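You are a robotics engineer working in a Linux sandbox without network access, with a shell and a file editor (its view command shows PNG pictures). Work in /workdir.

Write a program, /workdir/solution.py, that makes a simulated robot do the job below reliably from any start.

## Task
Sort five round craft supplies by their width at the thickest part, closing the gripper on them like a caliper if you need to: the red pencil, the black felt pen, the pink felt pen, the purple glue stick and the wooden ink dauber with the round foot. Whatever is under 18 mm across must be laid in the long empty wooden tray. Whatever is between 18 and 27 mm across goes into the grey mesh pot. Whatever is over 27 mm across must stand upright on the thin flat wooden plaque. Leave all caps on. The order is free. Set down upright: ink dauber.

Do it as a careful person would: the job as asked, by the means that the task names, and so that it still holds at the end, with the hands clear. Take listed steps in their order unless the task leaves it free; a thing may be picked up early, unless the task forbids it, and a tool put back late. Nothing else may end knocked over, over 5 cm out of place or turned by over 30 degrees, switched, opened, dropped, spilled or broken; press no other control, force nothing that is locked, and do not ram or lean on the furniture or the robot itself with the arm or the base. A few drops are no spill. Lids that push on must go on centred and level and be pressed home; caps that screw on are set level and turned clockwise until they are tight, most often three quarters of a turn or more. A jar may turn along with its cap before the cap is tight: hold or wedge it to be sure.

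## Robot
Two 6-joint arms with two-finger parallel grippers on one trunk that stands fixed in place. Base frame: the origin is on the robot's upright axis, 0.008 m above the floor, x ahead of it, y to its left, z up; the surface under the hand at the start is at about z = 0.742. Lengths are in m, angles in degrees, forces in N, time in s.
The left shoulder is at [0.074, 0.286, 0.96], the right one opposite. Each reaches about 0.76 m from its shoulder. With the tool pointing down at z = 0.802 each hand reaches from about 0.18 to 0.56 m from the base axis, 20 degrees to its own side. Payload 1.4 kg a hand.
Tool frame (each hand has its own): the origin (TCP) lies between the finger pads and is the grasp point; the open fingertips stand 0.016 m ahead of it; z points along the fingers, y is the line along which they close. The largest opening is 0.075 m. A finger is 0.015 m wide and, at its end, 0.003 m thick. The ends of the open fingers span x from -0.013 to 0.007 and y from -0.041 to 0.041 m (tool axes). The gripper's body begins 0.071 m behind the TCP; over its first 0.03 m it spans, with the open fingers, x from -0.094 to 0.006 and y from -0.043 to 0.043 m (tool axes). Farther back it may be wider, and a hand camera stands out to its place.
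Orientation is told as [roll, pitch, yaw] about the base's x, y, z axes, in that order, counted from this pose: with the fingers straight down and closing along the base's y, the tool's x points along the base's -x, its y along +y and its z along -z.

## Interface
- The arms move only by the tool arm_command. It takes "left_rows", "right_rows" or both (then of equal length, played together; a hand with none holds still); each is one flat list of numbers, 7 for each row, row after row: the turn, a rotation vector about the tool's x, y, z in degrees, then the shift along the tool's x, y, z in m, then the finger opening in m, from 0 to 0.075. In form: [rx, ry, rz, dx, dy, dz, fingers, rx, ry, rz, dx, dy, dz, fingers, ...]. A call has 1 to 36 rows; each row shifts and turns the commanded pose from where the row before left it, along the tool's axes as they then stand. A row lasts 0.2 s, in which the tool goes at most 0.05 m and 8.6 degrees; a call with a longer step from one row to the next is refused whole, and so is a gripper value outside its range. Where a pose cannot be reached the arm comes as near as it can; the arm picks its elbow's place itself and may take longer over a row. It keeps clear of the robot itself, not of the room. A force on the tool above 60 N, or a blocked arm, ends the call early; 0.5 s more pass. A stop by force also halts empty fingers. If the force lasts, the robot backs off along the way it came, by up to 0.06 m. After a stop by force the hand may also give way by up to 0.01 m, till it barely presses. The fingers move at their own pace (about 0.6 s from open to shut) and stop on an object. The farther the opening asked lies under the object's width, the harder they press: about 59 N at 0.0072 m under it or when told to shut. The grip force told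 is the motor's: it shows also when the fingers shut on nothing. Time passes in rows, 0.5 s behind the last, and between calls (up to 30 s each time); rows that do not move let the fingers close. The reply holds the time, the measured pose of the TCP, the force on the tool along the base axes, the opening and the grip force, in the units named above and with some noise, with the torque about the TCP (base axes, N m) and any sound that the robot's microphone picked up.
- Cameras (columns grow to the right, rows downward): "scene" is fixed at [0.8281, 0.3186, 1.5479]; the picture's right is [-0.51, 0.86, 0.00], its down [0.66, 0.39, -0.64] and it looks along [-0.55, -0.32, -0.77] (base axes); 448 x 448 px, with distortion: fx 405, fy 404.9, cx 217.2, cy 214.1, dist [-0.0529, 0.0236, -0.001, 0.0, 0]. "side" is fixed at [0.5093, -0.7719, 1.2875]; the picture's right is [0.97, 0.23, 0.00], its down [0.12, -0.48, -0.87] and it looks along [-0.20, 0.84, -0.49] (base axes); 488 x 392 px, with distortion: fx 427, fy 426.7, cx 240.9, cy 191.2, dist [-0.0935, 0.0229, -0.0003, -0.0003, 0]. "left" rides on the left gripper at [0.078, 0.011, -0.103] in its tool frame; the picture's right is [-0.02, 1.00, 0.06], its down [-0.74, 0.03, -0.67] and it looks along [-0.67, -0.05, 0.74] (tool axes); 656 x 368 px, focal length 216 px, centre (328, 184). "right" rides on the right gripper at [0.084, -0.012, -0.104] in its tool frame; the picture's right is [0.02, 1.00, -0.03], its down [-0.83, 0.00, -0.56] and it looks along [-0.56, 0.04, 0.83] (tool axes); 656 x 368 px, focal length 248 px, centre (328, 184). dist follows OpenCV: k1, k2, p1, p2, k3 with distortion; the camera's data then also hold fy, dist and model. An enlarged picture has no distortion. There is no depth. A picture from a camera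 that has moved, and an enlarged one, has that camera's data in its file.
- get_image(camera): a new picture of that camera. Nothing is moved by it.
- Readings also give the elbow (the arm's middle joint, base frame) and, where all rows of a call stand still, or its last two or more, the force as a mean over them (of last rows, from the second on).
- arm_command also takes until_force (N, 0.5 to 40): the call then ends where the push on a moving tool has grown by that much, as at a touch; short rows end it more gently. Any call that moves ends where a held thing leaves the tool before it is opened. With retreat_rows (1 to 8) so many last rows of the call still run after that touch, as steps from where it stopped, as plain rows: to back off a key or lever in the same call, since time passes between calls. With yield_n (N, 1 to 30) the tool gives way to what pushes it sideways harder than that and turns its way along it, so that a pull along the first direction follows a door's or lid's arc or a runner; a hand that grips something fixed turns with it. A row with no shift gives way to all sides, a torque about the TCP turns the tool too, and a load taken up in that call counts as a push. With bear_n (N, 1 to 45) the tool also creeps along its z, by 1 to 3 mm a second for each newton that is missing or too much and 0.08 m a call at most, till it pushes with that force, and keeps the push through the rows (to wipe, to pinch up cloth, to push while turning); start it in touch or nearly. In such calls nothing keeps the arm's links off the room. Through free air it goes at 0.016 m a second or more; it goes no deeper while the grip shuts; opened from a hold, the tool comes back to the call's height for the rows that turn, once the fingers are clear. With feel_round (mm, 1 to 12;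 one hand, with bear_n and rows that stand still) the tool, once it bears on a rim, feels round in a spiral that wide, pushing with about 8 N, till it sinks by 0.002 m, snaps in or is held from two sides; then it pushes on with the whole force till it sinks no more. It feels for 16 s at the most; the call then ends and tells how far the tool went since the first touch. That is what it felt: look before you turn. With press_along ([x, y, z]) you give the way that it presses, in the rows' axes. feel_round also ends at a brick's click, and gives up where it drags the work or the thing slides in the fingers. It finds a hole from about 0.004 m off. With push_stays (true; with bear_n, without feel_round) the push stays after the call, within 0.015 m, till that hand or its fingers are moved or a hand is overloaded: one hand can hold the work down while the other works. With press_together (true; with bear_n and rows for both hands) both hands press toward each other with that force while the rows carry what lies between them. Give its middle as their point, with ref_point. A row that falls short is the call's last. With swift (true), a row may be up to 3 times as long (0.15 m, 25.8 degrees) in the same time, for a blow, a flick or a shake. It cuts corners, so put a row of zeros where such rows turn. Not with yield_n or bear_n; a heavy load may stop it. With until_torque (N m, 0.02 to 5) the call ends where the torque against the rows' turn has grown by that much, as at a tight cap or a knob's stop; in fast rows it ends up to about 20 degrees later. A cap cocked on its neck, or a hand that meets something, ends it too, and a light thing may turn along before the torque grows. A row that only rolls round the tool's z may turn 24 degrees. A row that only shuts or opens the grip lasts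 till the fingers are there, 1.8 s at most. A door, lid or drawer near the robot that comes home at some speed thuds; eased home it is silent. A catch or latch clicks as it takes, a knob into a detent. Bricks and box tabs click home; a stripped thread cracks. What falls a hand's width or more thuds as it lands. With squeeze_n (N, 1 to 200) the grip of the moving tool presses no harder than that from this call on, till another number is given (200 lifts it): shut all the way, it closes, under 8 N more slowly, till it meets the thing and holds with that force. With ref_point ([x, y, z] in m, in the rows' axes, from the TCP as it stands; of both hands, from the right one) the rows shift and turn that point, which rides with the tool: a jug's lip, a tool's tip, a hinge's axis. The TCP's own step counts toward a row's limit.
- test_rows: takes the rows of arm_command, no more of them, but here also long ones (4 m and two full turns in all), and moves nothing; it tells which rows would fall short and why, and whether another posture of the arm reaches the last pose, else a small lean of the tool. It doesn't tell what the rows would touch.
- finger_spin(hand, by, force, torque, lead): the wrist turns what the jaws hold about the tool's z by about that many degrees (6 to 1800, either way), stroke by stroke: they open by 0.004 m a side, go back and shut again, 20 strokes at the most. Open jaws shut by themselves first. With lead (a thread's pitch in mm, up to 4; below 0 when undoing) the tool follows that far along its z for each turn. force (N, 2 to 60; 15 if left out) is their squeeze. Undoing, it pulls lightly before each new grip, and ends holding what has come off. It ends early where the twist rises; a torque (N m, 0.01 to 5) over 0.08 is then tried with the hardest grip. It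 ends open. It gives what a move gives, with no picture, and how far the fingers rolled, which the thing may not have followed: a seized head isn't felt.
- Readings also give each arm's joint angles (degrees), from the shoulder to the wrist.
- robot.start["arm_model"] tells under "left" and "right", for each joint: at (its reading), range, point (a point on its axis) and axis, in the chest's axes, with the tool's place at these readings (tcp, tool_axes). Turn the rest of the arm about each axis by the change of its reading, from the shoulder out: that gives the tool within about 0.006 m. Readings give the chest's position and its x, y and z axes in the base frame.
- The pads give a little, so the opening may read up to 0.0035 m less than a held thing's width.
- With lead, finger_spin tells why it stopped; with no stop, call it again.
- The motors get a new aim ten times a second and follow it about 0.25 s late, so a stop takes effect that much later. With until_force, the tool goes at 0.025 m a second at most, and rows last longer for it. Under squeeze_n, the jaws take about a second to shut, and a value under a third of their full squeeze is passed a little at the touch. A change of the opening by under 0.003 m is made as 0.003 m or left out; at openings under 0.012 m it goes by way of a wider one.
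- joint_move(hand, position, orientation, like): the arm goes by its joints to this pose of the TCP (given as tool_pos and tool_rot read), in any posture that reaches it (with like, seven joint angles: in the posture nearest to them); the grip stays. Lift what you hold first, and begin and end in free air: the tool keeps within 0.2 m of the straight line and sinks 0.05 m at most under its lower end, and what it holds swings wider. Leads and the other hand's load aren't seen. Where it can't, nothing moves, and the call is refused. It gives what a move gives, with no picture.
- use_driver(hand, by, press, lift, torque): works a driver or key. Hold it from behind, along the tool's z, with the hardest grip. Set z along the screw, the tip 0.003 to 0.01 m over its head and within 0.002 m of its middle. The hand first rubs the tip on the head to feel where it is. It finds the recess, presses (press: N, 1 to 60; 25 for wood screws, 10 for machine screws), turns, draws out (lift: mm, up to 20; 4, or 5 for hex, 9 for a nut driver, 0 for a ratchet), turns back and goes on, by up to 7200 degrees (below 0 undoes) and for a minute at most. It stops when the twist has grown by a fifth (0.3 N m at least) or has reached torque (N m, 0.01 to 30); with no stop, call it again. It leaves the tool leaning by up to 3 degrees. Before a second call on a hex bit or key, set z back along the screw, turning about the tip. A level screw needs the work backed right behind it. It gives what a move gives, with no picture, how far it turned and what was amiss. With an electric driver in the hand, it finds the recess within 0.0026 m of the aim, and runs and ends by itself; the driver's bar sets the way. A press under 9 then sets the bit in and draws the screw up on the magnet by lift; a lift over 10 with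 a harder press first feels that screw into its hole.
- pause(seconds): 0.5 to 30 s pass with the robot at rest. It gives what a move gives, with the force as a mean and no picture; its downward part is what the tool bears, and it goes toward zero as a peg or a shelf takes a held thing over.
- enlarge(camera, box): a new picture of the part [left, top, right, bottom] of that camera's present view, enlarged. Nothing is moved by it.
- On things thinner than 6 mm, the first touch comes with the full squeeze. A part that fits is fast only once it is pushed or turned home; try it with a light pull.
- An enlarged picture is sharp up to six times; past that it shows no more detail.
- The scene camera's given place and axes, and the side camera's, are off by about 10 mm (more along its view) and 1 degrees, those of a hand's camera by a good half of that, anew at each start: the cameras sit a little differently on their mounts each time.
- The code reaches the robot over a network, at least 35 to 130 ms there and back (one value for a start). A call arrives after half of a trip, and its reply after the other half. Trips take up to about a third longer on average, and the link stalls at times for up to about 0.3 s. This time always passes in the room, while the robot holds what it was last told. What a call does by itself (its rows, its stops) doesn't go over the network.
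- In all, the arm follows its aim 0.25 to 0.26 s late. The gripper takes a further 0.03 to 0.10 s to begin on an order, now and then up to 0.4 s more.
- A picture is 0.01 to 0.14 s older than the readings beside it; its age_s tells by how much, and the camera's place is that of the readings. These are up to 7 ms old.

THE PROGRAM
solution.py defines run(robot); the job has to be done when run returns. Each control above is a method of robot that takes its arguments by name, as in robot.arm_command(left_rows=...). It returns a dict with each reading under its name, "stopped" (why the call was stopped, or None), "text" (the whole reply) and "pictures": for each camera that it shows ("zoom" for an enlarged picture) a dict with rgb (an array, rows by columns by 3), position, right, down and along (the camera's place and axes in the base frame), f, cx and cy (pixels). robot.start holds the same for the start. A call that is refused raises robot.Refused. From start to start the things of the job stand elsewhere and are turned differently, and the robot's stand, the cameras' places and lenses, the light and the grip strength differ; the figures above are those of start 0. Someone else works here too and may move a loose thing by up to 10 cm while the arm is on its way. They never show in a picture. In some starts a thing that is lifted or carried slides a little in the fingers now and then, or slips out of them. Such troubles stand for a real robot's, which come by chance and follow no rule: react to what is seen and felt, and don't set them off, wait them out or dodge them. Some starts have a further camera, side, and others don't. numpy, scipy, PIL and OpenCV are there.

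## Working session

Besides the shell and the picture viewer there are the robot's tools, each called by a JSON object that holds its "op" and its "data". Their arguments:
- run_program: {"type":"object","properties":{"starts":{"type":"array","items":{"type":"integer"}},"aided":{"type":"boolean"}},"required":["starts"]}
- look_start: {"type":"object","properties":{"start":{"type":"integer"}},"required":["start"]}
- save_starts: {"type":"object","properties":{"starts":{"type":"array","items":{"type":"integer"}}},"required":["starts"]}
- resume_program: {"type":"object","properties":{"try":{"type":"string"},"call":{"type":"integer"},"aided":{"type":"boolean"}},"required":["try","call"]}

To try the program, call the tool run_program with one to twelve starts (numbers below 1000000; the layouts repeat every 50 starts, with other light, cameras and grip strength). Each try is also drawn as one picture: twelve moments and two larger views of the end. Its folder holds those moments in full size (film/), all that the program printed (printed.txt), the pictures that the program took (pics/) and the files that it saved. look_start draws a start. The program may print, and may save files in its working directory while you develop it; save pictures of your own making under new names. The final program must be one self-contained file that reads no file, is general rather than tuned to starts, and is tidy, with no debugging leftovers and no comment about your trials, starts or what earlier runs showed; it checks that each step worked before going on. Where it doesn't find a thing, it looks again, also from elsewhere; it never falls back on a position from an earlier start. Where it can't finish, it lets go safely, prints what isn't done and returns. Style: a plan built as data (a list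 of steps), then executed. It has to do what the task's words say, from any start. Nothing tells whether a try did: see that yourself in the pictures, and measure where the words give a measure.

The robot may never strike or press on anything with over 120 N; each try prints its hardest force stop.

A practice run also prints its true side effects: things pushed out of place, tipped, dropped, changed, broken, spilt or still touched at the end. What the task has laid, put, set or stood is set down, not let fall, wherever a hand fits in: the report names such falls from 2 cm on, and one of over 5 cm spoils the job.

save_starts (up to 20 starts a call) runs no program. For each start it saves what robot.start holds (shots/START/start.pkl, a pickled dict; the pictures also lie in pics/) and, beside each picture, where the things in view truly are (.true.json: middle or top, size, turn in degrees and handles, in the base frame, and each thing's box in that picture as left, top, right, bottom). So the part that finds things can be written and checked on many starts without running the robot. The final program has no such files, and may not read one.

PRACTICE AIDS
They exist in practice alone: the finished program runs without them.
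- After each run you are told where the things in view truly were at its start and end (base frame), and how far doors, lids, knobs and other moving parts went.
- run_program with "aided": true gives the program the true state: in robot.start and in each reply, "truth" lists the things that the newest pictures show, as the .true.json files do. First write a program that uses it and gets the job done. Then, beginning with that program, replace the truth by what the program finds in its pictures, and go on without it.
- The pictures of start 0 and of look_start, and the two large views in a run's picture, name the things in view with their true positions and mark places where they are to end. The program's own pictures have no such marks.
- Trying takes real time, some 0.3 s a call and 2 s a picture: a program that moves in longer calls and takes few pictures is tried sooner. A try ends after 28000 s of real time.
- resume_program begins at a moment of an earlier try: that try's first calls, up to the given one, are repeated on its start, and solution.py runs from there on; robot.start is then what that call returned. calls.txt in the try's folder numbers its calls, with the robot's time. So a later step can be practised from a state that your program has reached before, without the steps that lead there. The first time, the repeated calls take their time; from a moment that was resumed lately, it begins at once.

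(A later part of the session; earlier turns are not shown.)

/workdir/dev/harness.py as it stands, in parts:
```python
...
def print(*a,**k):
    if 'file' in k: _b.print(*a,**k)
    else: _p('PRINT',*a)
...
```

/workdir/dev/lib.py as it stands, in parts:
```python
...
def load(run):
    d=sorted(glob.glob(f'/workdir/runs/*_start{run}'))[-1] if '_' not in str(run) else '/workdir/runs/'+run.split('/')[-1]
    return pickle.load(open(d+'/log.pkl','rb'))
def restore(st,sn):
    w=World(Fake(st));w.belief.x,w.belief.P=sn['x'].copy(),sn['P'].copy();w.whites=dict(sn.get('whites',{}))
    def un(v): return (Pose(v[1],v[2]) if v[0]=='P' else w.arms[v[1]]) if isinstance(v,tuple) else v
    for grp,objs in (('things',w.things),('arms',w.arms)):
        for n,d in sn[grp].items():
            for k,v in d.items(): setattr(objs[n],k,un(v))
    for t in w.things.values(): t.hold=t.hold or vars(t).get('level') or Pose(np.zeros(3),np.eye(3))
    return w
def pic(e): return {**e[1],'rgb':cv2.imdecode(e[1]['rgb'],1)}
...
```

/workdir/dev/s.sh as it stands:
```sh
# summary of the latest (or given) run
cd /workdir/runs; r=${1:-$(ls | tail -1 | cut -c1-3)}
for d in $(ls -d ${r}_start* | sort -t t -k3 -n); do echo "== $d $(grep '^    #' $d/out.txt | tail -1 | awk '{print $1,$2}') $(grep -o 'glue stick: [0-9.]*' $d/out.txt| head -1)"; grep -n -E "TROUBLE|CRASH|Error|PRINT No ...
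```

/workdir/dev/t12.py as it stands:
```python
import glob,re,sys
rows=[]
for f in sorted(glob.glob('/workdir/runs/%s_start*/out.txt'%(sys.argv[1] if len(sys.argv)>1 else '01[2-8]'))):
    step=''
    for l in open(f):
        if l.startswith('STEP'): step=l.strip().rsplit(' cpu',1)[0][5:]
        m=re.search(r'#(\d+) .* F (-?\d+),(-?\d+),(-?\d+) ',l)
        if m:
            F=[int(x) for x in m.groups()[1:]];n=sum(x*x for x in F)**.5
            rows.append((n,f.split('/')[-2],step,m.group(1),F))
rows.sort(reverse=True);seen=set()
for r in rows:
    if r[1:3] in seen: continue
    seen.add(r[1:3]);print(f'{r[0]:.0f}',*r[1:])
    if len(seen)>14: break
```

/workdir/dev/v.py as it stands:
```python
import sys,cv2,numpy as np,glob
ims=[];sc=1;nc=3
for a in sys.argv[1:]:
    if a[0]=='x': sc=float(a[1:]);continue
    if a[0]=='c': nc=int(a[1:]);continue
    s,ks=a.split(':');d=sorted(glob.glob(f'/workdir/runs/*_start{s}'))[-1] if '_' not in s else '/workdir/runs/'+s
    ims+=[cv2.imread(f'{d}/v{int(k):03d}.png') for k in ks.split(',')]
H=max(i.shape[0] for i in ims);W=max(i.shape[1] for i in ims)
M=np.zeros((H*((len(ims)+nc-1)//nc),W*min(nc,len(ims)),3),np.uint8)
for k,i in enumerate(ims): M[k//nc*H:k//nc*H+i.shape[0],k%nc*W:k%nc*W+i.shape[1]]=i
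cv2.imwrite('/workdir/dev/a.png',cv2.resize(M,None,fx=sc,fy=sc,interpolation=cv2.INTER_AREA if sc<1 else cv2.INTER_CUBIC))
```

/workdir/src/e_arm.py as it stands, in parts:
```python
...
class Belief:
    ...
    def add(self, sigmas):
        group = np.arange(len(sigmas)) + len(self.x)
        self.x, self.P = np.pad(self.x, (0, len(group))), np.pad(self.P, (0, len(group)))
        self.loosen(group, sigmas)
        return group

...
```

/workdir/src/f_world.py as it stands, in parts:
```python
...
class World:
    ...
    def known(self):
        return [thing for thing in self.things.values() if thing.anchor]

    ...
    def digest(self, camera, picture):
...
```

{"op": "run_program", "data": {"starts": [1000,2001,3002,4003,5005,6006,7007,8008,9010,10011,11012,12013]}}

```text
start 1000: the program ran to its end; ended at 255 s after 135 calls; force stops 0; side effects: none; picture: runs/021_start1000/film.png
truly, at the start (base frame, m): black felt pen middle [0.345, 0.256, 0.748], turned -94.0 degrees; pencil tray top [0.398, 0.118, 0.744], turned -29.0 degrees; pink felt pen middle [0.313, -0.032, 0.748], turned -94.0 degrees; red pencil middle [0.352, -0.243, 0.745], turned -62.0 degrees; ink dauber middle [0.432, -0.226, 0.774], turned 50.0 degrees; plaque 2 face top [0.526, -0.219, 0.745], turned -55.0 degrees; glue stick middle [0.479, -0.121, 0.781], turned -104.0 degrees; pen pot top [0.59, -0.033, 0.745], turned -2.0 degrees; black felt pen cap middle [0.294, 0.26, 0.748], turned -94.0 degrees; glue stick cap middle [0.479, -0.121, 0.817], turned -104.0 degrees; pink felt pen cap middle [0.262, -0.028, 0.748], turned -94.0 degrees; pencil tray middle [0.398, 0.118, 0.747], turned -29.0 degrees; wooden plaque middle [0.526, -0.219, 0.743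], turned -55.0 degrees; crumpled pink paper ball middle [0.524, -0.358, 0.755], turned -125.0 degrees; pen pot middle [0.59, -0.033, 0.787], turned -2.0 degrees
truly, at the end (base frame, m): black felt pen middle [0.414, 0.147, 0.751], turned -119.0 degrees; pencil tray top [0.398, 0.117, 0.744], turned -29.0 degrees; pink felt pen middle [0.385, 0.092, 0.751], turned -118.0 degrees; red pencil middle [0.399, 0.119, 0.748], turned -28.0 degrees; ink dauber middle [0.526, -0.218, 0.778], turned 49.0 degrees; plaque 2 face top [0.526, -0.219, 0.745], turned -55.0 degrees; glue stick middle [0.583, -0.032, 0.784], turned -99.0 degrees; pen pot top [0.589, -0.033, 0.745], turned -1.0 degrees; crumpled pink paper ball middle [0.524, -0.358, 0.755], turned -125.0 degrees; black felt pen cap middle [0.37, 0.172, 0.751], turned -119.0 degrees; pink felt pen cap middle [0.341, 0.115, 0.751], turned -118.0 degrees; wooden plaque middle [0.526, -0.219, 0.743], turned -55.0 degrees; crumpled green paper ball middle [0.553, 0.713, 0.754], turned -142.0 degrees; pencil tray middle [0.398, 0.117, 0.747], turned -29.0 degrees
truly, parts that move: ink pad lid turns from 0 (shut) to 120 (open) degrees: -0 at the start, -0 to -0 on the way, -0 at the end

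start 2001: the program ran to its end; ended at 238 s after 121 calls; force stops 0; side effects: none; picture: runs/021_start2001/film.png
truly, at the start (base frame, m): black felt pen middle [0.267, 0.263, 0.749], turned -90.0 degrees; pencil tray top [0.327, 0.156, 0.746], turned 12.0 degrees; pink felt pen middle [0.256, -0.027, 0.749], turned -90.0 degrees; red pencil middle [0.359, -0.127, 0.747], turned -118.0 degrees; ink dauber middle [0.427, -0.112, 0.776], turned -157.0 degrees; plaque 2 face top [0.516, -0.164, 0.747], turned -126.0 degrees; glue stick middle [0.456, -0.254, 0.785], turned -91.0 degrees; pen pot top [0.51, -0.009, 0.747], turned -95.0 degrees; pencil tray middle [0.327, 0.156, 0.749], turned 12.0 degrees; pink felt pen cap middle [0.205, -0.027, 0.749], turned -90.0 degrees; glue stick cap middle [0.456, -0.254, 0.825], turned -91.0 degrees; black felt pen cap middle [0.217, 0.263, 0.749], turned -90.0 degrees; pen pot middle [0.51, -0.009, 0.792], turned -95.0 degrees; wooden plaque middle [0.516, -0.164, 0.745], turned -126.0 degrees
truly, at the end (base frame, m): black felt pen middle [0.322, 0.188, 0.752], turned -79.0 degrees; pencil tray top [0.327, 0.155, 0.746], turned 12.0 degrees; pink felt pen middle [0.336, 0.122, 0.752], turned -78.0 degrees; red pencil middle [0.325, 0.154, 0.75], turned -168.0 degrees; ink dauber middle [0.515, -0.165, 0.78], turned 173.0 degrees; plaque 2 face top [0.516, -0.164, 0.747], turned -126.0 degrees; glue stick middle [0.51, -0.007, 0.789], turned -84.0 degrees; pen pot top [0.51, -0.009, 0.747], turned -95.0 degrees; crumpled green paper ball middle [0.438, 0.688, 0.756], turned -44.0 degrees; black felt pen cap middle [0.272, 0.179, 0.752], turned -79.0 degrees; crumpled pink paper ball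 middle [0.547, -0.344, 0.757], turned -96.0 degrees; pencil tray middle [0.327, 0.155, 0.749], turned 12.0 degrees; pink felt pen cap middle [0.286, 0.111, 0.752], turned -78.0 degrees; cotton swab middle [0.625, 0.585, 0.788], turned -72.0 degrees; cotton swab middle [0.626, 0.59, 0.783], turned -97.0 degrees; cotton swab middle [0.629, 0.581, 0.784], turned -128.0 degrees
truly, parts that move: ink pad lid turns from 0 (shut) to 120 (open) degrees: -0 at the start, -0 to -0 on the way, -0 at the end; sharpener crank turns from 0 (shut) to 360 (open) degrees: 0 at the start, 0 to 0 on the way, 0 at the end

start 3002: the program ran to its end; ended at 236 s after 115 calls; force stops 0; side effects: none; picture: runs/021_start3002/film.png
truly, at the start (base frame, m): black felt pen middle [0.29, 0.181, 0.748], turned -97.0 degrees; pencil tray top [0.314, 0.009, 0.745], turned -28.0 degrees; pink felt pen middle [0.247, -0.106, 0.748], turned -97.0 degrees; red pencil middle [0.274, -0.326, 0.746], turned 74.0 degrees; ink dauber middle [0.364, -0.388, 0.774], turned -137.0 degrees; plaque 2 face top [0.464, -0.275, 0.746], turned -148.0 degrees; glue stick middle [0.38, -0.196, 0.783], turned -85.0 degrees; pen pot top [0.498, -0.102, 0.746], turned 23.0 degrees; glue stick cap middle [0.38, -0.196, 0.821], turned -85.0 degrees; black felt pen cap middle [0.239, 0.187, 0.748], turned -97.0 degrees; wooden plaque middle [0.464, -0.275, 0.744], turned -148.0 degrees; pink felt pen cap middle [0.197, -0.1, 0.748], turned -97.0 degrees; crumpled pink paper ball middle [0.42, -0.444, 0.755], turned -119.0 degrees; pen pot middle [0.498, -0.102, 0.791], turned 23.0 degrees; pencil tray middle [0.314, 0.009, 0.748], turned -28.0 degrees; ink pad lid middle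 [0.624, -0.219, 0.757], turned to -0.0 degrees (shut 0.0, open 120.0)
truly, at the end (base frame, m): black felt pen middle [0.298, -0.019, 0.751], turned -118.0 degrees; pencil tray top [0.314, 0.009, 0.745], turned -28.0 degrees; pink felt pen middle [0.316, 0.009, 0.751], turned -118.0 degrees; red pencil middle [0.325, 0.039, 0.749], turned 152.0 degrees; ink dauber middle [0.462, -0.276, 0.778], turned -118.0 degrees; plaque 2 face top [0.464, -0.275, 0.746], turned -148.0 degrees; glue stick middle [0.498, -0.102, 0.787], turned -79.0 degrees; pen pot top [0.498, -0.102, 0.746], turned 23.0 degrees; crumpled pink paper ball middle [0.42, -0.444, 0.755], turned -119.0 degrees; wooden plaque middle [0.464, -0.275, 0.744], turned -148.0 degrees; sharpener crank middle [0.635, -0.527, 0.796], turned to 0.0 degrees (shut 0.0, open 360.0); shavings tray middle [0.629, -0.476, 0.767], turned -97.0 degrees; rubber stamp middle [0.628, -0.383, 0.779], turned -134.0 degrees
truly, parts that move: ink pad lid turns from 0 (shut) to 120 (open) degrees: -0 at the start, -0 to -0 on the way, -0 at the end; sharpener crank turns from 0 (shut) to 360 (open) degrees: 0 at the start, 0 to 0 on the way, 0 at the end

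start 4003: the program ran to its end; ended at 262 s after 133 calls; force stops 0; side effects: none; picture: runs/021_start4003/film.png
truly, at the start (base frame, m): black felt pen middle [0.313, 0.226, 0.75], turned -93.0 degrees; pencil tray top [0.37, 0.09, 0.747], turned 142.0 degrees; pink felt pen middle [0.289, -0.063, 0.75], turned -93.0 degrees; red pencil middle [0.341, -0.207, 0.748], turned -75.0 degrees; ink dauber middle [0.387, -0.205, 0.777], turned -154.0 degrees; plaque 2 face top [0.542, -0.282, 0.748], turned -133.0 degrees; glue stick middle [0.435, -0.18, 0.782], turned -77.0 degrees; pen pot top [0.472, -0.091, 0.748], turned -87.0 degrees; glue stick cap middle [0.435, -0.18, 0.817], turned -77.0 degrees; black felt pen cap middle [0.263, 0.229, 0.75], turned -93.0 degrees; pink felt pen cap middle [0.239, -0.06, 0.75], turned -93.0 degrees; pen pot middle [0.472, -0.091, 0.793], turned -87.0 degrees; pencil tray middle [0.37, 0.09, 0.75], turned 142.0 degrees; wooden plaque middle [0.542, -0.282, 0.746], turned -133.0 degrees
truly, at the end (base frame, m): black felt pen middle [0.393, 0.114, 0.753], turned -128.0 degrees; pencil tray top [0.37, 0.09, 0.747], turned 142.0 degrees; pink felt pen middle [0.351, 0.061, 0.753], turned -128.0 degrees; red pencil middle [0.366, 0.088, 0.751], turned -38.0 degrees; ink dauber middle [0.542, -0.282, 0.781], turned -168.0 degrees; plaque 2 face top [0.542, -0.282, 0.748], turned -133.0 degrees; glue stick middle [0.469, -0.094, 0.786], turned -28.0 degrees; pen pot top [0.472, -0.091, 0.748], turned -87.0 degrees; black felt pen cap middle [0.353, 0.145, 0.753], turned -128.0 degrees; wooden plaque middle [0.542, -0.282, 0.746], turned -133.0 degrees; crumpled pink paper ball middle [0.603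, -0.385, 0.758], turned -91.0 degrees; crumpled green paper ball middle [0.567, 0.667, 0.757], turned -93.0 degrees; pink felt pen cap middle [0.311, 0.093, 0.753], turned -128.0 degrees
truly, parts that move: ink pad lid turns from 0 (shut) to 120 (open) degrees: -0 at the start, -0 to -0 on the way, -0 at the end

start 5005: the program ran to its end; ended at 254 s after 131 calls; force stops 0; side effects: none; picture: runs/021_start5005/film.png
truly, at the start (base frame, m): black felt pen middle [0.265, 0.244, 0.747], turned -94.0 degrees; pencil tray top [0.319, 0.085, 0.744], turned 178.0 degrees; pink felt pen middle [0.234, -0.044, 0.747], turned -94.0 degrees; red pencil middle [0.318, -0.183, 0.744], turned -9.0 degrees; ink dauber middle [0.3, -0.336, 0.773], turned -30.0 degrees; plaque 2 face top [0.468, -0.223, 0.745], turned 148.0 degrees; glue stick middle [0.397, -0.139, 0.778], turned -101.0 degrees; pen pot top [0.517, -0.029, 0.745], turned -101.0 degrees; glue stick cap middle [0.397, -0.139, 0.812], turned -101.0 degrees; pencil tray middle [0.319, 0.085, 0.747], turned 178.0 degrees; pink felt pen cap middle [0.184, -0.041, 0.747], turned -94.0 degrees; wooden plaque middle [0.468, -0.223, 0.743], turned 148.0 degrees; black felt pen cap middle [0.214, 0.248, 0.747], turned -94.0 degrees; rubber stamp middle [0.551, -0.274, 0.778], turned -114.0 degrees; crumpled pink paper ball middle [0.48, -0.393, 0.753], turned -38.0 degrees; pen pot middle [0.517, -0.029, 0.788], turned -101.0 degrees
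truly, at the end (base frame, m): black felt pen middle [0.323, 0.122, 0.75], turned -93.0 degrees; pencil tray top [0.319, 0.087, 0.744], turned 178.0 degrees; pink felt pen middle [0.32, 0.053, 0.75], turned -92.0 degrees; red pencil middle [0.317, 0.088, 0.747], turned -2.0 degrees; ink dauber middle [0.467, -0.222, 0.777], turned -10.0 degrees; plaque 2 face top [0.469, -0.223, 0.745], turned 147.0 degrees; glue stick middle [0.514, -0.029, 0.781], turned -91.0 degrees; pen pot top [0.517, -0.029, 0.745], turned -101.0 degrees; crumpled pink paper ball middle [0.48, -0.393, 0.753], turned -38.0 degrees; wooden plaque middle [0.469, -0.223, 0.743], turned 147.0 degrees; rubber stamp middle [0.551, -0.274, 0.778], turned -114.0 degrees; black felt pen cap middle [0.273, 0.124, 0.75], turned -93.0 degrees; shavings tray middle [0.632, -0.397, 0.766], turned -94.0 degrees; red paper vase middle [0.639, 0.57, 0.763], turned -35.0 degrees
truly, parts that move: sharpener crank turns from 0 (shut) to 360 (open) degrees: 0 at the start, 0 to 0 on the way, 0 at the end; ink pad lid turns from 0 (shut) to 120 (open) degrees: -0 at the start, -0 to -0 on the way, -0 at the end

start 6006: the program ran to its end; ended at 246 s after 127 calls; force stops 0; side effects: none; picture: runs/021_start6006/film.png
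truly, at the start (base frame, m): black felt pen middle [0.256, 0.284, 0.75], turned -87.0 degrees; pencil tray top [0.359, 0.16, 0.747], turned -25.0 degrees; pink felt pen middle [0.259, -0.007, 0.75], turned -87.0 degrees; red pencil middle [0.35, -0.168, 0.747], turned -29.0 degrees; ink dauber middle [0.425, -0.116, 0.776], turned 97.0 degrees; plaque 2 face top [0.505, -0.044, 0.748], turned 159.0 degrees; glue stick middle [0.451, -0.197, 0.783], turned -72.0 degrees; pen pot top [0.404, -0.01, 0.748], turned 6.0 degrees; pink felt pen cap middle [0.209, -0.009, 0.75], turned -87.0 degrees; pen pot middle [0.404, -0.01, 0.79], turned 6.0 degrees; glue stick cap middle [0.451, -0.197, 0.82], turned -72.0 degrees; pencil tray middle [0.359, 0.16, 0.75], turned -25.0 degrees; black felt pen cap middle [0.205, 0.281, 0.75], turned -87.0 degrees; wooden plaque middle [0.505, -0.044, 0.746], turned 159.0 degrees; crumpled pink paper ball middle [0.499, -0.239, 0.758], turned -99.0 degrees; bone folder middle [0.589, 0.177, 0.747], turned -60.0 degrees
truly, at the end (base frame, m): black felt pen middle [0.376, 0.189, 0.753], turned -115.0 degrees; pencil tray top [0.359, 0.16, 0.747], turned -25.0 degrees; pink felt pen middle [0.362, 0.16, 0.753], turned -115.0 degrees; red pencil middle [0.347, 0.13, 0.75], turned 155.0 degrees; ink dauber middle [0.503, -0.047, 0.78], turned 100.0 degrees; plaque 2 face top [0.505, -0.044, 0.748], turned 159.0 degrees; glue stick middle [0.407, -0.009, 0.787], turned -27.0 degrees; pen pot top [0.404, -0.01, 0.748], turned 6.0 degrees; black felt pen cap middle [0.33, 0.211, 0.753], turned -115.0 degrees; pink felt pen cap middle [0.316, 0.181, 0.753], turned -115.0 degrees; pencil tray middle [0.359, 0.16, 0.75], turned -25.0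 degrees; crumpled pink paper ball middle [0.499, -0.239, 0.758], turned -99.0 degrees; lilac blossom paper middle [0.603, 0.44, 0.745], its own corners [[0.636, 0.517, 0.744], [0.643, 0.367, 0.744], [0.642, 0.367, 0.744], [0.635, 0.517, 0.744]], 51% lying open
truly, parts that move: ink pad lid turns from 0 (shut) to 120 (open) degrees: -0 at the start, -0 to -0 on the way, -0 at the end

start 7007: the program ran to its end; ended at 244 s after 125 calls; force stops 0; side effects: none; picture: runs/021_start7007/film.png
truly, at the start (base frame, m): black felt pen middle [0.251, 0.26, 0.75], turned -88.0 degrees; pencil tray top [0.284, 0.115, 0.747], turned -116.0 degrees; pink felt pen middle [0.251, -0.03, 0.75], turned -88.0 degrees; red pencil middle [0.333, -0.137, 0.747], turned 169.0 degrees; ink dauber middle [0.433, -0.102, 0.776], turned 25.0 degrees; plaque 2 face top [0.507, -0.164, 0.748], turned -169.0 degrees; glue stick middle [0.372, -0.269, 0.785], turned -105.0 degrees; pen pot top [0.488, -0.028, 0.748], turned 72.0 degrees; glue stick cap middle [0.372, -0.269, 0.823], turned -105.0 degrees; pink felt pen cap middle [0.2, -0.031, 0.75], turned -88.0 degrees; black felt pen cap middle [0.2, 0.259, 0.75], turned -88.0 degrees; pencil tray middle [0.284, 0.115, 0.75], turned -116.0 degrees; pen pot middle [0.488, -0.028, 0.793], turned 72.0 degrees; wooden plaque middle [0.507, -0.164, 0.746], turned -169.0 degrees; crumpled pink paper ball middle [0.482, -0.339, 0.757], turned -112.0 degrees; lilac blossom paper middle [0.601, 0.412, 0.745], its own corners [[0.634, 0.488, 0.744], [0.639, 0.338, 0.744], [0.639, 0.338, 0.744], [0.634, 0.488, 0.744]], 51% lying open
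truly, at the end (base frame, m): black felt pen middle [0.316, 0.1, 0.753], turned -27.0 degrees; pencil tray top [0.284, 0.115, 0.747], turned -116.0 degrees; pink felt pen middle [0.284, 0.114, 0.753], turned -26.0 degrees; red pencil middle [0.253, 0.129, 0.75], turned -116.0 degrees; ink dauber middle [0.506, -0.165, 0.78], turned -6.0 degrees; plaque 2 face top [0.507, -0.164, 0.748], turned -169.0 degrees; glue stick middle [0.487, -0.027, 0.789], turned -117.0 degrees; pen pot top [0.488, -0.028, 0.748], turned 72.0 degrees; crumpled pink paper ball middle [0.482, -0.339, 0.757], turned -112.0 degrees; cotton swab middle [0.589, 0.526, 0.787], turned -79.0 degrees; cotton swab middle [0.59, 0.531, 0.783], turned -104.0 degrees; cotton swab middle [0.592, 0.522, 0.783], turned -135.0 degrees; cotton swab middle [0.591, 0.524, 0.781], turned 172.0 degrees; crumpled green paper ball middle [0.468, 0.72, 0.756], turned -88.0 degrees; cotton swab middle [0.596, 0.525, 0.782], turned -116.0 degrees; cotton swab middle [0.597, 0.528, 0.783], turned -161.0 degrees
truly, parts that move: ink pad lid turns from 0 (shut) to 120 (open) degrees: -0 at the start, -0 to -0 on the way, -0 at the end

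start 8008: the program ran to its end; ended at 231 s after 118 calls; force stops 0; side effects: none; picture: runs/021_start8008/film.png
truly, at the start (base frame, m): black felt pen middle [0.294, 0.198, 0.755], turned -94.0 degrees; pencil tray top [0.36, 0.063, 0.752], turned 167.0 degrees; pink felt pen middle [0.263, -0.09, 0.755], turned -94.0 degrees; red pencil middle [0.322, -0.186, 0.752], turned 26.0 degrees; ink dauber middle [0.409, -0.195, 0.781], turned -167.0 degrees; plaque 2 face top [0.508, -0.293, 0.753], turned -51.0 degrees; glue stick middle [0.382, -0.292, 0.786], turned -100.0 degrees; pen pot top [0.513, -0.143, 0.753], turned 68.0 degrees; glue stick cap middle [0.382, -0.292, 0.82], turned -100.0 degrees; crumpled pink paper ball middle [0.458, -0.378, 0.762], turned -140.0 degrees; wooden plaque middle [0.508, -0.293, 0.751], turned -51.0 degrees; pen pot middle [0.513, -0.143, 0.801], turned 68.0 degrees; black felt pen cap middle [0.244, 0.202, 0.755], turned -94.0 degrees; rubber stamp middle [0.646, -0.335, 0.786], turned -44.0 degrees; pencil tray middle [0.36, 0.063, 0.755], turned 167.0 degrees; lilac blossom paper middle [0.657, 0.313, 0.75], its own corners [[0.699, 0.385, 0.749], [0.688, 0.235, 0.749], [0.688, 0.235, 0.749], [0.699, 0.385, 0.749]], 51% lying open
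truly, at the end (base frame, m): black felt pen middle [0.352, 0.029, 0.758], turned -103.0 degrees; pencil tray top [0.359, 0.062, 0.752], turned 167.0 degrees; pink felt pen middle [0.369, 0.094, 0.758], turned -103.0 degrees; red pencil middle [0.355, 0.06, 0.755], turned -13.0 degrees; ink dauber middle [0.508, -0.292, 0.785], turned 178.0 degrees; plaque 2 face top [0.508, -0.293, 0.753], turned -51.0 degrees; glue stick middle [0.512, -0.144, 0.79], turned -85.0 degrees; pen pot top [0.513, -0.143, 0.753], turned 68.0 degrees; crumpled pink paper ball middle [0.458, -0.378, 0.762], turned -140.0 degrees; wooden plaque middle [0.508, -0.293, 0.751], turned -51.0 degrees; crumpled green paper ball middle [0.558, 0.633, 0.761], turned -94.0 degrees; pink felt pen cap middle [0.32, 0.105, 0.758], turned -103.0 degrees; glue stick cap middle [0.512, -0.144, 0.825], turned -85.0 degrees
truly, parts that move: ink pad lid turns from 0 (shut) to 120 (open) degrees: -0 at the start, -0 to -0 on the way, -0 at the end; sharpener crank turns from 0 (shut) to 360 (open) degrees: 0 at the start, 0 to 0 on the way, 0 at the end

start 9010: the program ran to its end; ended at 344 s after 151 calls; force stops 0; side effects: none; picture: runs/021_start9010/film.png
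truly, at the start (base frame, m): black felt pen middle [0.266, 0.249, 0.757], turned -97.0 degrees; pencil tray top [0.306, 0.08, 0.754], turned 179.0 degrees; pink felt pen middle [0.223, -0.038, 0.757], turned -97.0 degrees; red pencil middle [0.246, -0.165, 0.755], turned 34.0 degrees; ink dauber middle [0.418, -0.227, 0.784], turned -100.0 degrees; plaque 2 face top [0.485, -0.142, 0.755], turned 176.0 degrees; glue stick middle [0.385, -0.146, 0.79], turned -79.0 degrees; pen pot top [0.503, -0.047, 0.755], turned -7.0 degrees; crumpled pink paper ball middle [0.447, -0.323, 0.765], turned -121.0 degrees; rubber stamp middle [0.509, -0.279, 0.788], turned -59.0 degrees; glue stick cap middle [0.385, -0.146, 0.825], turned -79.0 degrees; wooden plaque middle [0.485, -0.142, 0.753], turned 176.0 degrees; black felt pen cap middle [0.216, 0.255, 0.757], turned -97.0 degrees; shavings tray middle [0.604, -0.409, 0.776], turned -97.0 degrees; pencil tray middle [0.306, 0.08, 0.757], turned 179.0 degrees; lilac blossom paper middle [0.634, 0.347, 0.753], its own corners [[0.679, 0.417, 0.751], [0.661, 0.268, 0.751], [0.661, 0.268, 0.752], [0.679, 0.417, 0.752]], 51% lying open
truly, at the end (base frame, m): black felt pen middle [0.309, 0.074, 0.76], turned -91.0 degrees; pencil tray top [0.305, 0.083, 0.754], turned 179.0 degrees; pink felt pen middle [0.308, 0.111, 0.76], turned -91.0 degrees; red pencil middle [0.3, 0.046, 0.758], turned -1.0 degrees; ink dauber middle [0.483, -0.142, 0.788], turned -112.0 degrees; plaque 2 face top [0.485, -0.142, 0.755], turned 176.0 degrees; glue stick middle [0.499, -0.051, 0.794], turned -76.0 degrees; pen pot top [0.503, -0.047, 0.755], turned -7.0 degrees; crumpled pink paper ball middle [0.447, -0.323, 0.765], turned -121.0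 degrees; rubber stamp middle [0.509, -0.279, 0.788], turned -59.0 degrees; pink felt pen cap middle [0.258, 0.112, 0.76], turned -91.0 degrees; crumpled green paper ball middle [0.532, 0.717, 0.765], turned -68.0 degrees; shavings tray middle [0.604, -0.409, 0.776], turned -97.0 degrees; pencil tray middle [0.305, 0.083, 0.757], turned 179.0 degrees; black felt pen cap middle [0.259, 0.075, 0.76], turned -91.0 degrees; lilac blossom paper middle [0.634, 0.347, 0.753], its own corners [[0.679, 0.417, 0.751], [0.661, 0.268, 0.751], [0.661, 0.268, 0.752], [0.679, 0.417, 0.752]], 51% lying open
truly, parts that move: ink pad lid turns from 0 (shut) to 120 (open) degrees: -0 at the start, -0 to -0 on the way, -0 at the end; sharpener crank turns from 0 (shut) to 360 (open) degrees: 0 at the start, 0 to 0 on the way, 0 at the end

start 10011: the program ran to its end; ended at 241 s after 119 calls; force stops 0; side effects: none; picture: runs/021_start10011/film.png
truly, at the start (base frame, m): black felt pen middle [0.261, 0.29, 0.754], turned -94.0 degrees; pencil tray top [0.285, 0.182, 0.751], turned 8.0 degrees; pink felt pen middle [0.233, 0.002, 0.754], turned -94.0 degrees; red pencil middle [0.307, -0.111, 0.752], turned -101.0 degrees; ink dauber middle [0.372, -0.155, 0.781], turned -128.0 degrees; plaque 2 face top [0.464, -0.216, 0.752], turned 172.0 degrees; glue stick middle [0.374, -0.11, 0.788], turned -110.0 degrees; pen pot top [0.458, -0.01, 0.752], turned -57.0 degrees; glue stick cap middle [0.374, -0.11, 0.826], turned -110.0 degrees; black felt pen cap middle [0.21, 0.294, 0.754], turned -94.0 degrees; pencil tray middle [0.285, 0.182, 0.754], turned 8.0 degrees; pink felt pen cap middle [0.182, 0.005, 0.754], turned -94.0 degrees; pen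 pot middle [0.458, -0.01, 0.796], turned -57.0 degrees; wooden plaque middle [0.464, -0.216, 0.75], turned 172.0 degrees; bone folder middle [0.489, 0.116, 0.751], turned -13.0 degrees; crumpled pink paper ball middle [0.45, -0.304, 0.761], turned -78.0 degrees
truly, at the end (base frame, m): black felt pen middle [0.29, 0.148, 0.757], turned -82.0 degrees; pencil tray top [0.285, 0.182, 0.751], turned 8.0 degrees; pink felt pen middle [0.282, 0.217, 0.757], turned -82.0 degrees; red pencil middle [0.283, 0.183, 0.755], turned 8.0 degrees; ink dauber middle [0.463, -0.215, 0.785], turned -41.0 degrees; plaque 2 face top [0.464, -0.216, 0.752], turned 172.0 degrees; glue stick middle [0.454, -0.012, 0.792], turned -105.0 degrees; pen pot top [0.458, -0.01, 0.752], turned -57.0 degrees; crumpled pink paper ball middle [0.45, -0.304, 0.761], turned -78.0 degrees; pink felt pen cap middle [0.232, 0.211, 0.757], turned -82.0 degrees; pencil tray middle [0.285, 0.182, 0.754], turned 8.0 degrees; wooden plaque middle [0.464, -0.216, 0.75], turned 172.0 degrees; black felt pen cap middle [0.24, 0.141, 0.757], turned -82.0 degrees; lilac blossom paper middle [0.623, 0.408, 0.75], its own corners [[0.664, 0.481, 0.748], [0.654, 0.331, 0.748], [0.654, 0.331, 0.749], [0.664, 0.481, 0.749]], 51% lying open; crumpled green paper ball middle [0.545, 0.725, 0.76], turned -83.0 degrees
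truly, parts that move: ink pad lid turns from 0 (shut) to 120 (open) degrees: -0 at the start, -0 to -0 on the way, -0 at the end; sharpener crank turns from 0 (shut) to 360 (open) degrees: 0 at the start, 0 to 0 on the way, 0 at the end

start 11012: the program ran to its end; ended at 258 s after 128 calls; force stops 0; side effects: none; picture: runs/021_start11012/film.png
truly, at the start (base frame, m): black felt pen middle [0.222, 0.305, 0.756], turned -85.0 degrees; pencil tray top [0.309, 0.148, 0.752], turned 89.0 degrees; pink felt pen middle [0.237, 0.015, 0.756], turned -85.0 degrees; red pencil middle [0.313, -0.195, 0.753], turned -40.0 degrees; ink dauber middle [0.429, -0.233, 0.782], turned -67.0 degrees; plaque 2 face top [0.51, -0.111, 0.753], turned -52.0 degrees; glue stick middle [0.412, -0.075, 0.787], turned -92.0 degrees; pen pot top [0.521, 0.02, 0.754], turned -109.0 degrees; crumpled pink paper ball middle [0.493, -0.269, 0.762], turned -91.0 degrees; bone folder middle [0.495, 0.189, 0.752], turned -7.0 degrees; pencil tray middle [0.309, 0.148, 0.755], turned 89.0 degrees; glue stick cap middle [0.412, -0.075, 0.823], turned -92.0 degrees; rubber stamp middle [0.599, -0.189, 0.786], turned -91.0 degrees; wooden plaque middle [0.51, -0.111, 0.751], turned -52.0 degrees; black felt pen cap middle [0.172, 0.301, 0.756], turned -85.0 degrees; lilac blossom paper middle [0.563, 0.475, 0.751], its own corners [[0.592, 0.553, 0.75], [0.605, 0.404, 0.75], [0.605, 0.404, 0.75], [0.592, 0.553, 0.75]], 51% lying open
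truly, at the end (base frame, m): black felt pen middle [0.338, 0.151, 0.759], turned -1.0 degrees; pencil tray top [0.306, 0.149, 0.752], turned 89.0 degrees; pink felt pen middle [0.272, 0.149, 0.759], turned 179.0 degrees; red pencil middle [0.306, 0.146, 0.756], turned 89.0 degrees; ink dauber middle [0.51, -0.112, 0.786], turned -56.0 degrees; plaque 2 face top [0.51, -0.111, 0.753], turned -52.0 degrees; glue stick middle [0.523, 0.019, 0.792], turned -76.0 degrees; pen pot top [0.521, 0.02, 0.754], turned -110.0 degrees; pink felt pen cap middle [0.273, 0.2, 0.759], turned 179.0 degrees; lilac blossom paper middle [0.563, 0.475, 0.751], its own corners [[0.592, 0.553, 0.75], [0.605, 0.404, 0.75], [0.605, 0.404, 0.75], [0.592, 0.553, 0.75]], 51% lying open; crumpled pink paper ball middle [0.493, -0.269, 0.762], turned -91.0 degrees; pencil tray middle [0.306, 0.149, 0.755], turned 89.0 degrees; bone folder middle [0.495, 0.189, 0.752], turned -7.0 degrees; black felt pen cap middle [0.337, 0.1, 0.759], turned -1.0 degrees
truly, parts that move: sharpener crank turns from 0 (shut) to 360 (open) degrees: 0 at the start, 0 to 0 on the way, 0 at the end; ink pad lid turns from 0 (shut) to 120 (open) degrees: -0 at the start, -0 to -0 on the way, -0 at the end

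start 12013: the program ran to its end; ended at 268 s after 134 calls; force stops 0; side effects: none; picture: runs/021_start12013/film.png
truly, at the start (base frame, m): black felt pen middle [0.248, 0.272, 0.762], turned -90.0 degrees; pencil tray top [0.284, 0.169, 0.759], turned -11.0 degrees; pink felt pen middle [0.238, -0.018, 0.762], turned -90.0 degrees; red pencil middle [0.253, -0.146, 0.76], turned 117.0 degrees; ink dauber middle [0.389, -0.103, 0.788], turned 147.0 degrees; plaque 2 face top [0.499, -0.218, 0.76], turned -94.0 degrees; glue stick middle [0.383, -0.304, 0.793], turned -106.0 degrees; pen pot top [0.496, -0.008, 0.76], turned -100.0 degrees; glue stick cap middle [0.383, -0.304, 0.828], turned -106.0 degrees; crumpled pink paper ball middle [0.468, -0.339, 0.77], turned -137.0 degrees; wooden plaque middle [0.499, -0.218, 0.758], turned -94.0 degrees; pencil tray middle [0.284, 0.169, 0.762], turned -11.0 degrees; rubber stamp middle [0.58, -0.221, 0.793], turned -99.0 degrees; bone folder middle [0.548, 0.177, 0.759], turned 32.0 degrees; black felt pen cap middle [0.197, 0.272, 0.762], turned -90.0 degrees; lilac blossom paper middle [0.602, 0.412, 0.758], its own corners [[0.638, 0.487, 0.756], [0.638, 0.337, 0.756], [0.638, 0.337, 0.756], [0.638, 0.487, 0.756]], 51% lying open
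truly, at the end (base frame, m): black felt pen middle [0.286, 0.169, 0.765], turned -101.0 degrees; pencil tray top [0.284, 0.169, 0.759], turned -11.0 degrees; pink felt pen middle [0.29, 0.203, 0.765], turned -101.0 degrees; red pencil middle [0.273, 0.131, 0.763], turned 169.0 degrees; ink dauber middle [0.498, -0.218, 0.792], turned 126.0 degrees; plaque 2 face top [0.499, -0.218, 0.76], turned -94.0 degrees; glue stick middle [0.505, -0.004, 0.797], turned -89.0 degrees; pen pot top [0.496, -0.008, 0.76], turned -100.0 degrees; crumpled pink paper ball middle [0.468, -0.339, 0.77], turned -137.0 degrees; pink felt pen cap middle [0.241, 0.212, 0.765], turned -101.0 degrees; black felt pen cap middle [0.236, 0.179, 0.765], turned -101.0 degrees; pencil tray middle [0.284, 0.169, 0.762], turned -11.0 degrees; crumpled green paper ball middle [0.478, 0.695, 0.768], turned -71.0 degrees; lilac blossom paper middle [0.602, 0.412, 0.758], its own corners [[0.638, 0.487, 0.756], [0.638, 0.337, 0.756], [0.638, 0.337, 0.756], [0.638, 0.487, 0.756]], 51% lying open; wooden plaque middle [0.499, -0.218, 0.758], turned -94.0 degrees
truly, parts that move: sharpener crank turns from 0 (shut) to 360 (open) degrees: 0 at the start, 0 to 0 on the way, 0 at the end; ink pad lid turns from 0 (shut) to 120 (open) degrees: -0 at the start, -0 to -0 on the way, -0 at the end
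```

```bash
cd /workdir; sh dev/s.sh 021 200; python dev/t12.py 021 | head -4; grep -h "PRINT All\|PRINT Not" runs/021_start*/out.txt | sort | uniq -c
```

```text
== 021_start1000 #135 255s glue stick: 24.1
== 021_start2001 #121 238s glue stick: 25.9
== 021_start3002 #115 236s glue stick: 25.2
== 021_start4003 #133 262s glue stick: 23.1
== 021_start5005 #131 254s glue stick: 22.5
== 021_start6006 #127 246s glue stick: 23.8
== 021_start7007 #125 244s glue stick: 25.3
== 021_start8008 #118 231s glue stick: 22.6
== 021_start9010 #151 344s glue stick: 23.3
29:TROUBLE survey not found: black felt pen, ink dauber
== 021_start10011 #119 241s glue stick: 24.7
== 021_start11012 #128 258s glue stick: 22.9
== 021_start12013 #134 268s glue stick: 23.1
12 021_start5005 place glue stick 89 [9, -8, 2]
12 021_start9010 place glue stick 39 [10, 5, 3]
11 021_start6006 place red pencil 92 [-5, -10, 1]
11 021_start11012 place red pencil 63 [-5, -10, -1]
     12 PRINT All five supplies are sorted.
```

```bash
cd /workdir && sed -n 1,100p runs/021_start9010/out.txt | grep -v "^    #" | cut -c1-220; python dev/v.py 9010:0,1,2,3,4,5 c3; ls runs/021_start9010/pics | head -12
```

```text
STEP survey cpu 0
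  [0] scene 5.8s ?tray[91,49]* ?pink[100,91]* ?red[100,66]* ?blac[100,68]* ?glue[96,92]* ?plaq[100,100]* ?ink[100,53]* ?pot[84,84]*
  [1] side 0.4s pink:59/39 red:79/51 blac:100/24 glue:90/100 plaq:97/76 ink:98/100 tray:94/70 pot:100/81 ?pink[23,15]
  [2] left 3.5s ink:67/71 glue:0/100! plaq:0/79! GATE tray:45/96! GATE blac:96/65 red:0/95! pink:53/79 ?tray[94,93] ?pink[72,69] ?red[100,87]* ?glue[93,93]* ?plaq[38,31]
  [3] right 0.7s blac:100/100 ink:100/47 tray:98/100 glue:0/80! pink:98/86 red:0/60! plaq:91/80 ?red[100,66]* ?glue[92,80]*
  [4] left 2.1s GATE tray:78/76 blac:96/100 ink:9/43! pot:4/100! plaq:0/98! glue:0/100! ?red[] ?glue[] ?plaq[96,22]* ?ink[25,18] ?pot[95,46]*
  [5] right 1.1s GATE tray:88/30 ink:75/27 plaq:0/69! pot:10/64! red:100/100 glue:95/45 ?glue[32] ?plaq[97,50]* ?pot[95,94]*
  [6] left 0.6s GATE tray:99/63 GATE blac:45/100! pink:94/67 GATE pot:45/41! GATE plaq:45/47! ?blac[85,62] ?glue[] ?plaq[] ?pot[]
  [7] right 0.4s pink:98/72 red:95/100 ink:100/100 pot:81/32 glue:93/34 plaq:100/54 ?blac[53,22] ?pot[]
  [8] left 2.1s ink:-28/100! plaq:50/72! GATE glue:92/100 GATE pot:89/100 ?blac[15,14] ?plaq[41] ?ink[100,100]*
  [9] right 0.8s tray:75/32 pot:92/95 plaq:100/81 ?blac[6,2] ?ink[56,26]
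TROUBLE survey not found: black felt pen, ink dauber
PRINT survey given up: not found: black felt pen, ink dauber
STEP let_go cpu 19
STEP pick glue stick cpu 20
  approach right 377,-123,825 yaw 29 tilt 20 open 43 dip 30 cost 1.6
  [10] right 0.2s tray:95/66 glue:88/81 plaq:100/82 pot:94/82 blac:100/61 GATE ink:100/28
  [11] right 0.2s tray:99/67 pink:97/23 glue:96/100 plaq:100/64 pot:97/52 blac:100/44 ink:100/94
  [12] right 0.2s tray:97/62 pink:81/26 blac:100/36 glue:95/100 plaq:98/59 ink:92/100 pot:90/41
  -> True 1.1,-0.1,0.9,-0.0,0.2,-0.1
STEP measure glue stick cpu 21
PRINT glue stick: 23.3 mm across, goes to the pot
STEP lift glue stick cpu 21
  [13] right 0.2s tray:98/68 pink:83/29 blac:100/45 glue:90/59 plaq:93/63 ink:99/100 pot:79/40
STEP place glue stick cpu 21
  approach right 493,-37,833 yaw 31 tilt 19 open 31 dip 105 cost 1.7
  [14] right 0.1s glue:90/60 pot:86/48
  [15] right 0.1s glue:91/59 pot:90/61
  [16] right 0.1s pot:78/84
  -> True 0.9,-0.3,0.4,-0.1,-0.0,0.0
STEP check glue stick cpu 22
  [17] right 0.1s pot:84/80 ?glue[]
  [18] scene 0.1s tray:92/100 pink:100/95 red:100/100 blac:100/100 plaq:100/100 ink:100/100 pot:78/100 ?glue[]
  [19] side 0.1s tray:97/64 pink:87/26 red:100/41 plaq:92/78 ink:100/100 pot:97/100
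  [20] left 1.0s tray:93/96 pink:78/75 GATE red:99/84 blac:97/74 GATE plaq:45/91! GATE ink:92/100 GATE pot:97/51 ?plaq[89,43]
STEP pick pink felt pen cpu 23
  approach right 212,-26,760 yaw -6 tilt -0 open 32 dip 30 cost 1.7
  [21] right 0.6s tray:91/51 pink:100/62 GATE red:100/74 blac:99/81 GATE ink:86/78 pot:100/22 ?plaq[26,14]
  [22] right 0.3s tray:96/30 pink:96/31 red:91/41 blac:100/27 ink:70/34 ?plaq[48]
  [23] right 0.1s ink:82/28 ?plaq[]
  -> True 0.4,-0.9,0.0,-0.3,0.2,-0.0
STEP measure pink felt pen cpu 25
PRINT pink felt pen: 12.2 mm across, goes to the tray
STEP lift pink felt pen cpu 25
  [24] right 0.3s tray:94/79 pink:99/42 red:83/76 ink:87/83 ?plaq[5]
STEP place pink felt pen cpu 25
  approach right 299,125,765 yaw -1 tilt -0 open 20 dip 15 cost 0.8
  [25] right 0.2s tray:97/45 pink:100/43 blac:95/81 pot:89/49 plaq:100/92
  [26] right 0.2s tray:96/44 pink:100/43 blac:89/78 plaq:100/69 pot:87/32
  [27] right 0.2s tray:100/41 pink:100/43 blac:87/65 plaq:100/52 pot:96/27
  -> True 1.5,-0.7,-0.4,-0.1,0.0,-0.0
STEP check pink felt pen cpu 26
  [28] right 0.2s tray:99/49 blac:95/84 plaq:97/100 pot:92/59 pink:100/100
STEP pick red pencil cpu 26
  approach right 243,-153,762 yaw 35 tilt -0 open 28 dip 30 cost 0.7
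  [29] right 0.2s tray:97/58 red:100/86 blac:100/100 plaq:95/51 ink:96/100 pink:93/36
000_left.json
000_left.png
000_right.json
000_right.png
000_scene.json
000_scene.png
000_side.json
000_side.png
004_zoom.json
004_zoom.png
005_zoom.json
005_zoom.png
```

View /workdir/dev/a.png

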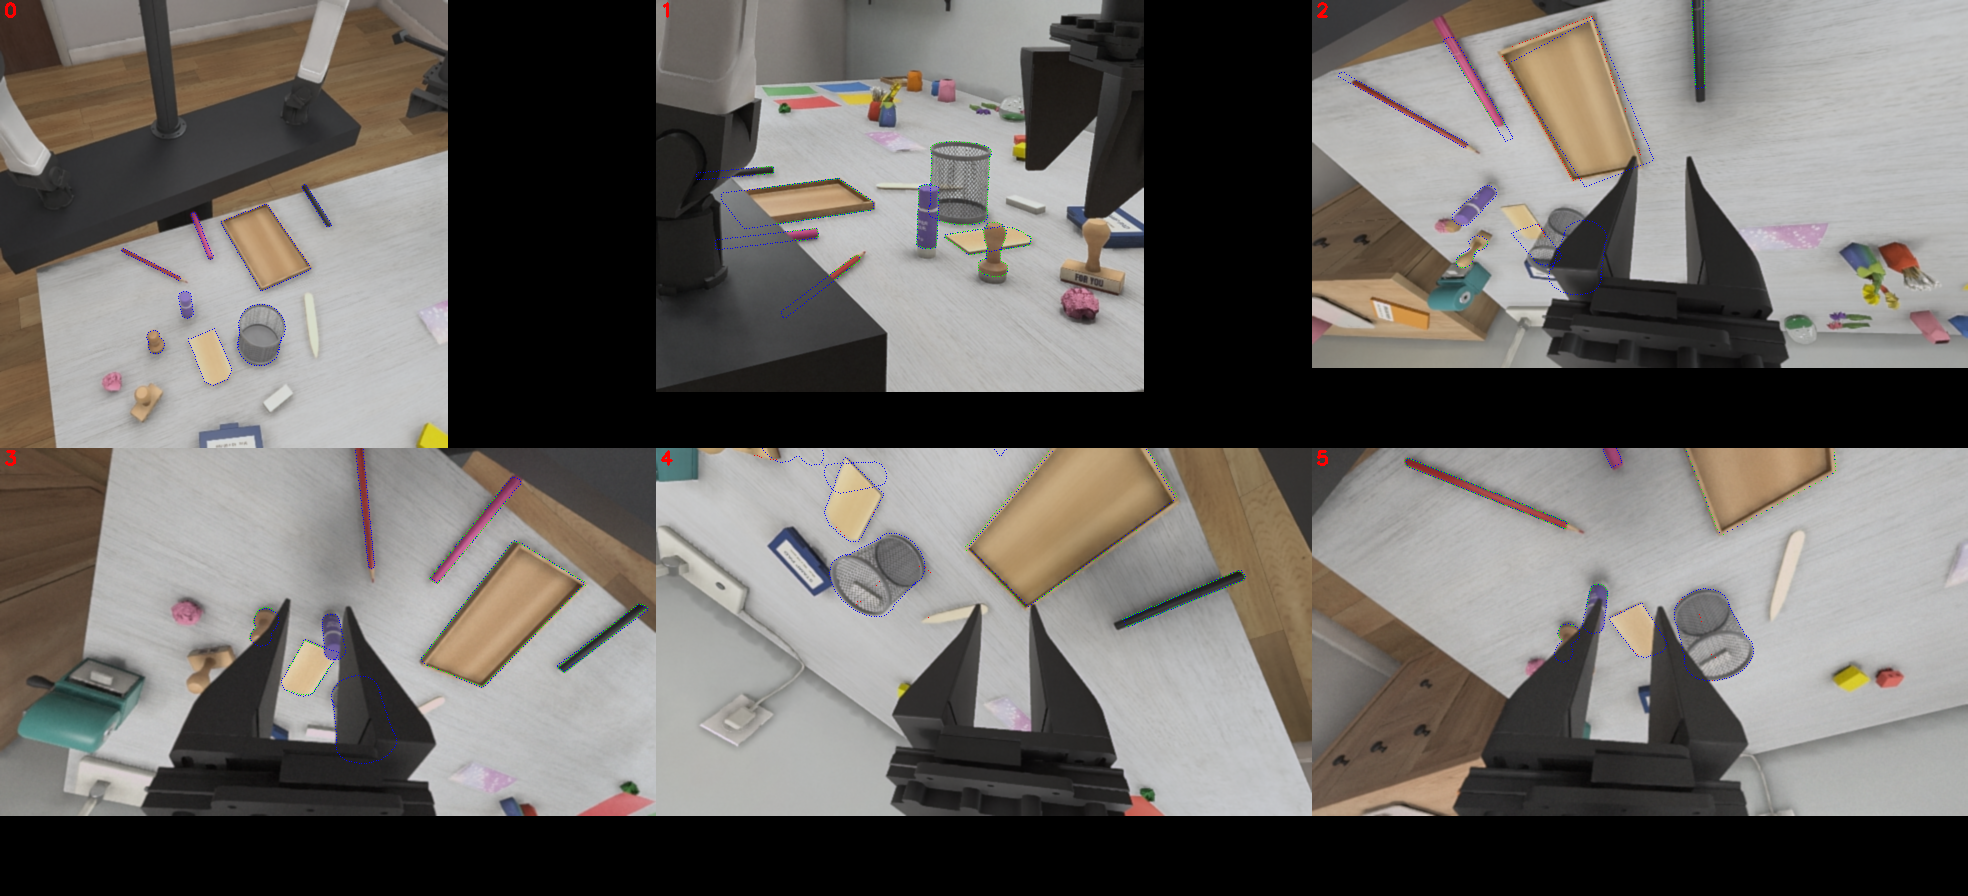

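```bash
cd /workdir && export OMP_NUM_THREADS=1 && cp -r src dev/src_v21 && cat > dev/off5.py <<'E'
# first look of each camera, with extra calibration error; counts things that end badly matched
exec(open('/workdir/dev/lib.py').read())
import time
part=int(sys.argv[1]);scale=float(sys.argv[2])
runs=[d for d in sorted(glob.glob('/workdir/runs/0*_start*')) if int(d.split('/')[-1][:3])>=17][part::2]
bad=0;n=0;t0=time.time()
for d in runs:
    st,log=load(d);seen=set()
    for k,e in enumerate(log[:5]):
        if e[0] in seen or e[0]=='scene': continue
        seen.add(e[0])
        for rep in range(3):
            w=restore(st,e[2]);rng=np.random.default_rng(rep+10*k+len(d))
            g=w.arms[e[0]].unknowns[:6] if e[0] in w.arms else w.fixed[e[0]]
            if rep: w.belief.x[g]+=scale*np.random.default_rng([rep,k,int(d.split('start')[-1])]).normal(size=6)*np.sqrt(w.belief.P[g,g])
            w.search=lambda *a:None
            before={t.name:t.trust for t in w.known()};ev={}
            for t in w.known(): t.weigh=partial(ev.__setitem__,t.name)
            w.digest(e[0],pic(e));n+=1
            if sum(v<-.1 for v in ev.values())>=2:
                bad+=1;print(d.split('/')[-1],k,e[0],rep,{a[:4]:round(float(b),1) for a,b in ev.items()},flush=True)
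print('bad',bad,'of',n,round((time.time()-t0)/n,2),'s each')
E
(python dev/off5.py 0 .7 > /tmp/o0 & python dev/off5.py 1 .7 > /tmp/o1; wait); cat /tmp/o0 /tmp/o1
```

```text
bad 0 of 189 0.37 s each
021_start9010 2 left 0 {'ink ': 0.2, 'glue': -1.0, 'plaq': -0.8, 'tray': -0.4, 'blac': 0.8, 'red ': -1.0, 'pink': -0.1}
021_start9010 2 left 2 {'ink ': 0.6, 'glue': -1.0, 'plaq': -0.8, 'tray': 0.6, 'blac': 0.9, 'red ': -1.0, 'pink': -0.2}
021_start9010 3 right 0 {'blac': 1.0, 'ink ': 0.7, 'tray': 1.0, 'glue': -0.8, 'pink': 0.9, 'red ': -0.6, 'plaq': 0.8}
021_start9010 3 right 1 {'blac': 1.0, 'ink ': 0.7, 'tray': 1.0, 'glue': -0.8, 'pink': 0.9, 'red ': -0.6, 'plaq': 0.8}
021_start9010 3 right 2 {'blac': 1.0, 'ink ': 0.7, 'tray': 1.0, 'glue': -0.8, 'pink': 0.9, 'red ': -0.6, 'plaq': 0.8}
bad 5 of 189 0.37 s each
```

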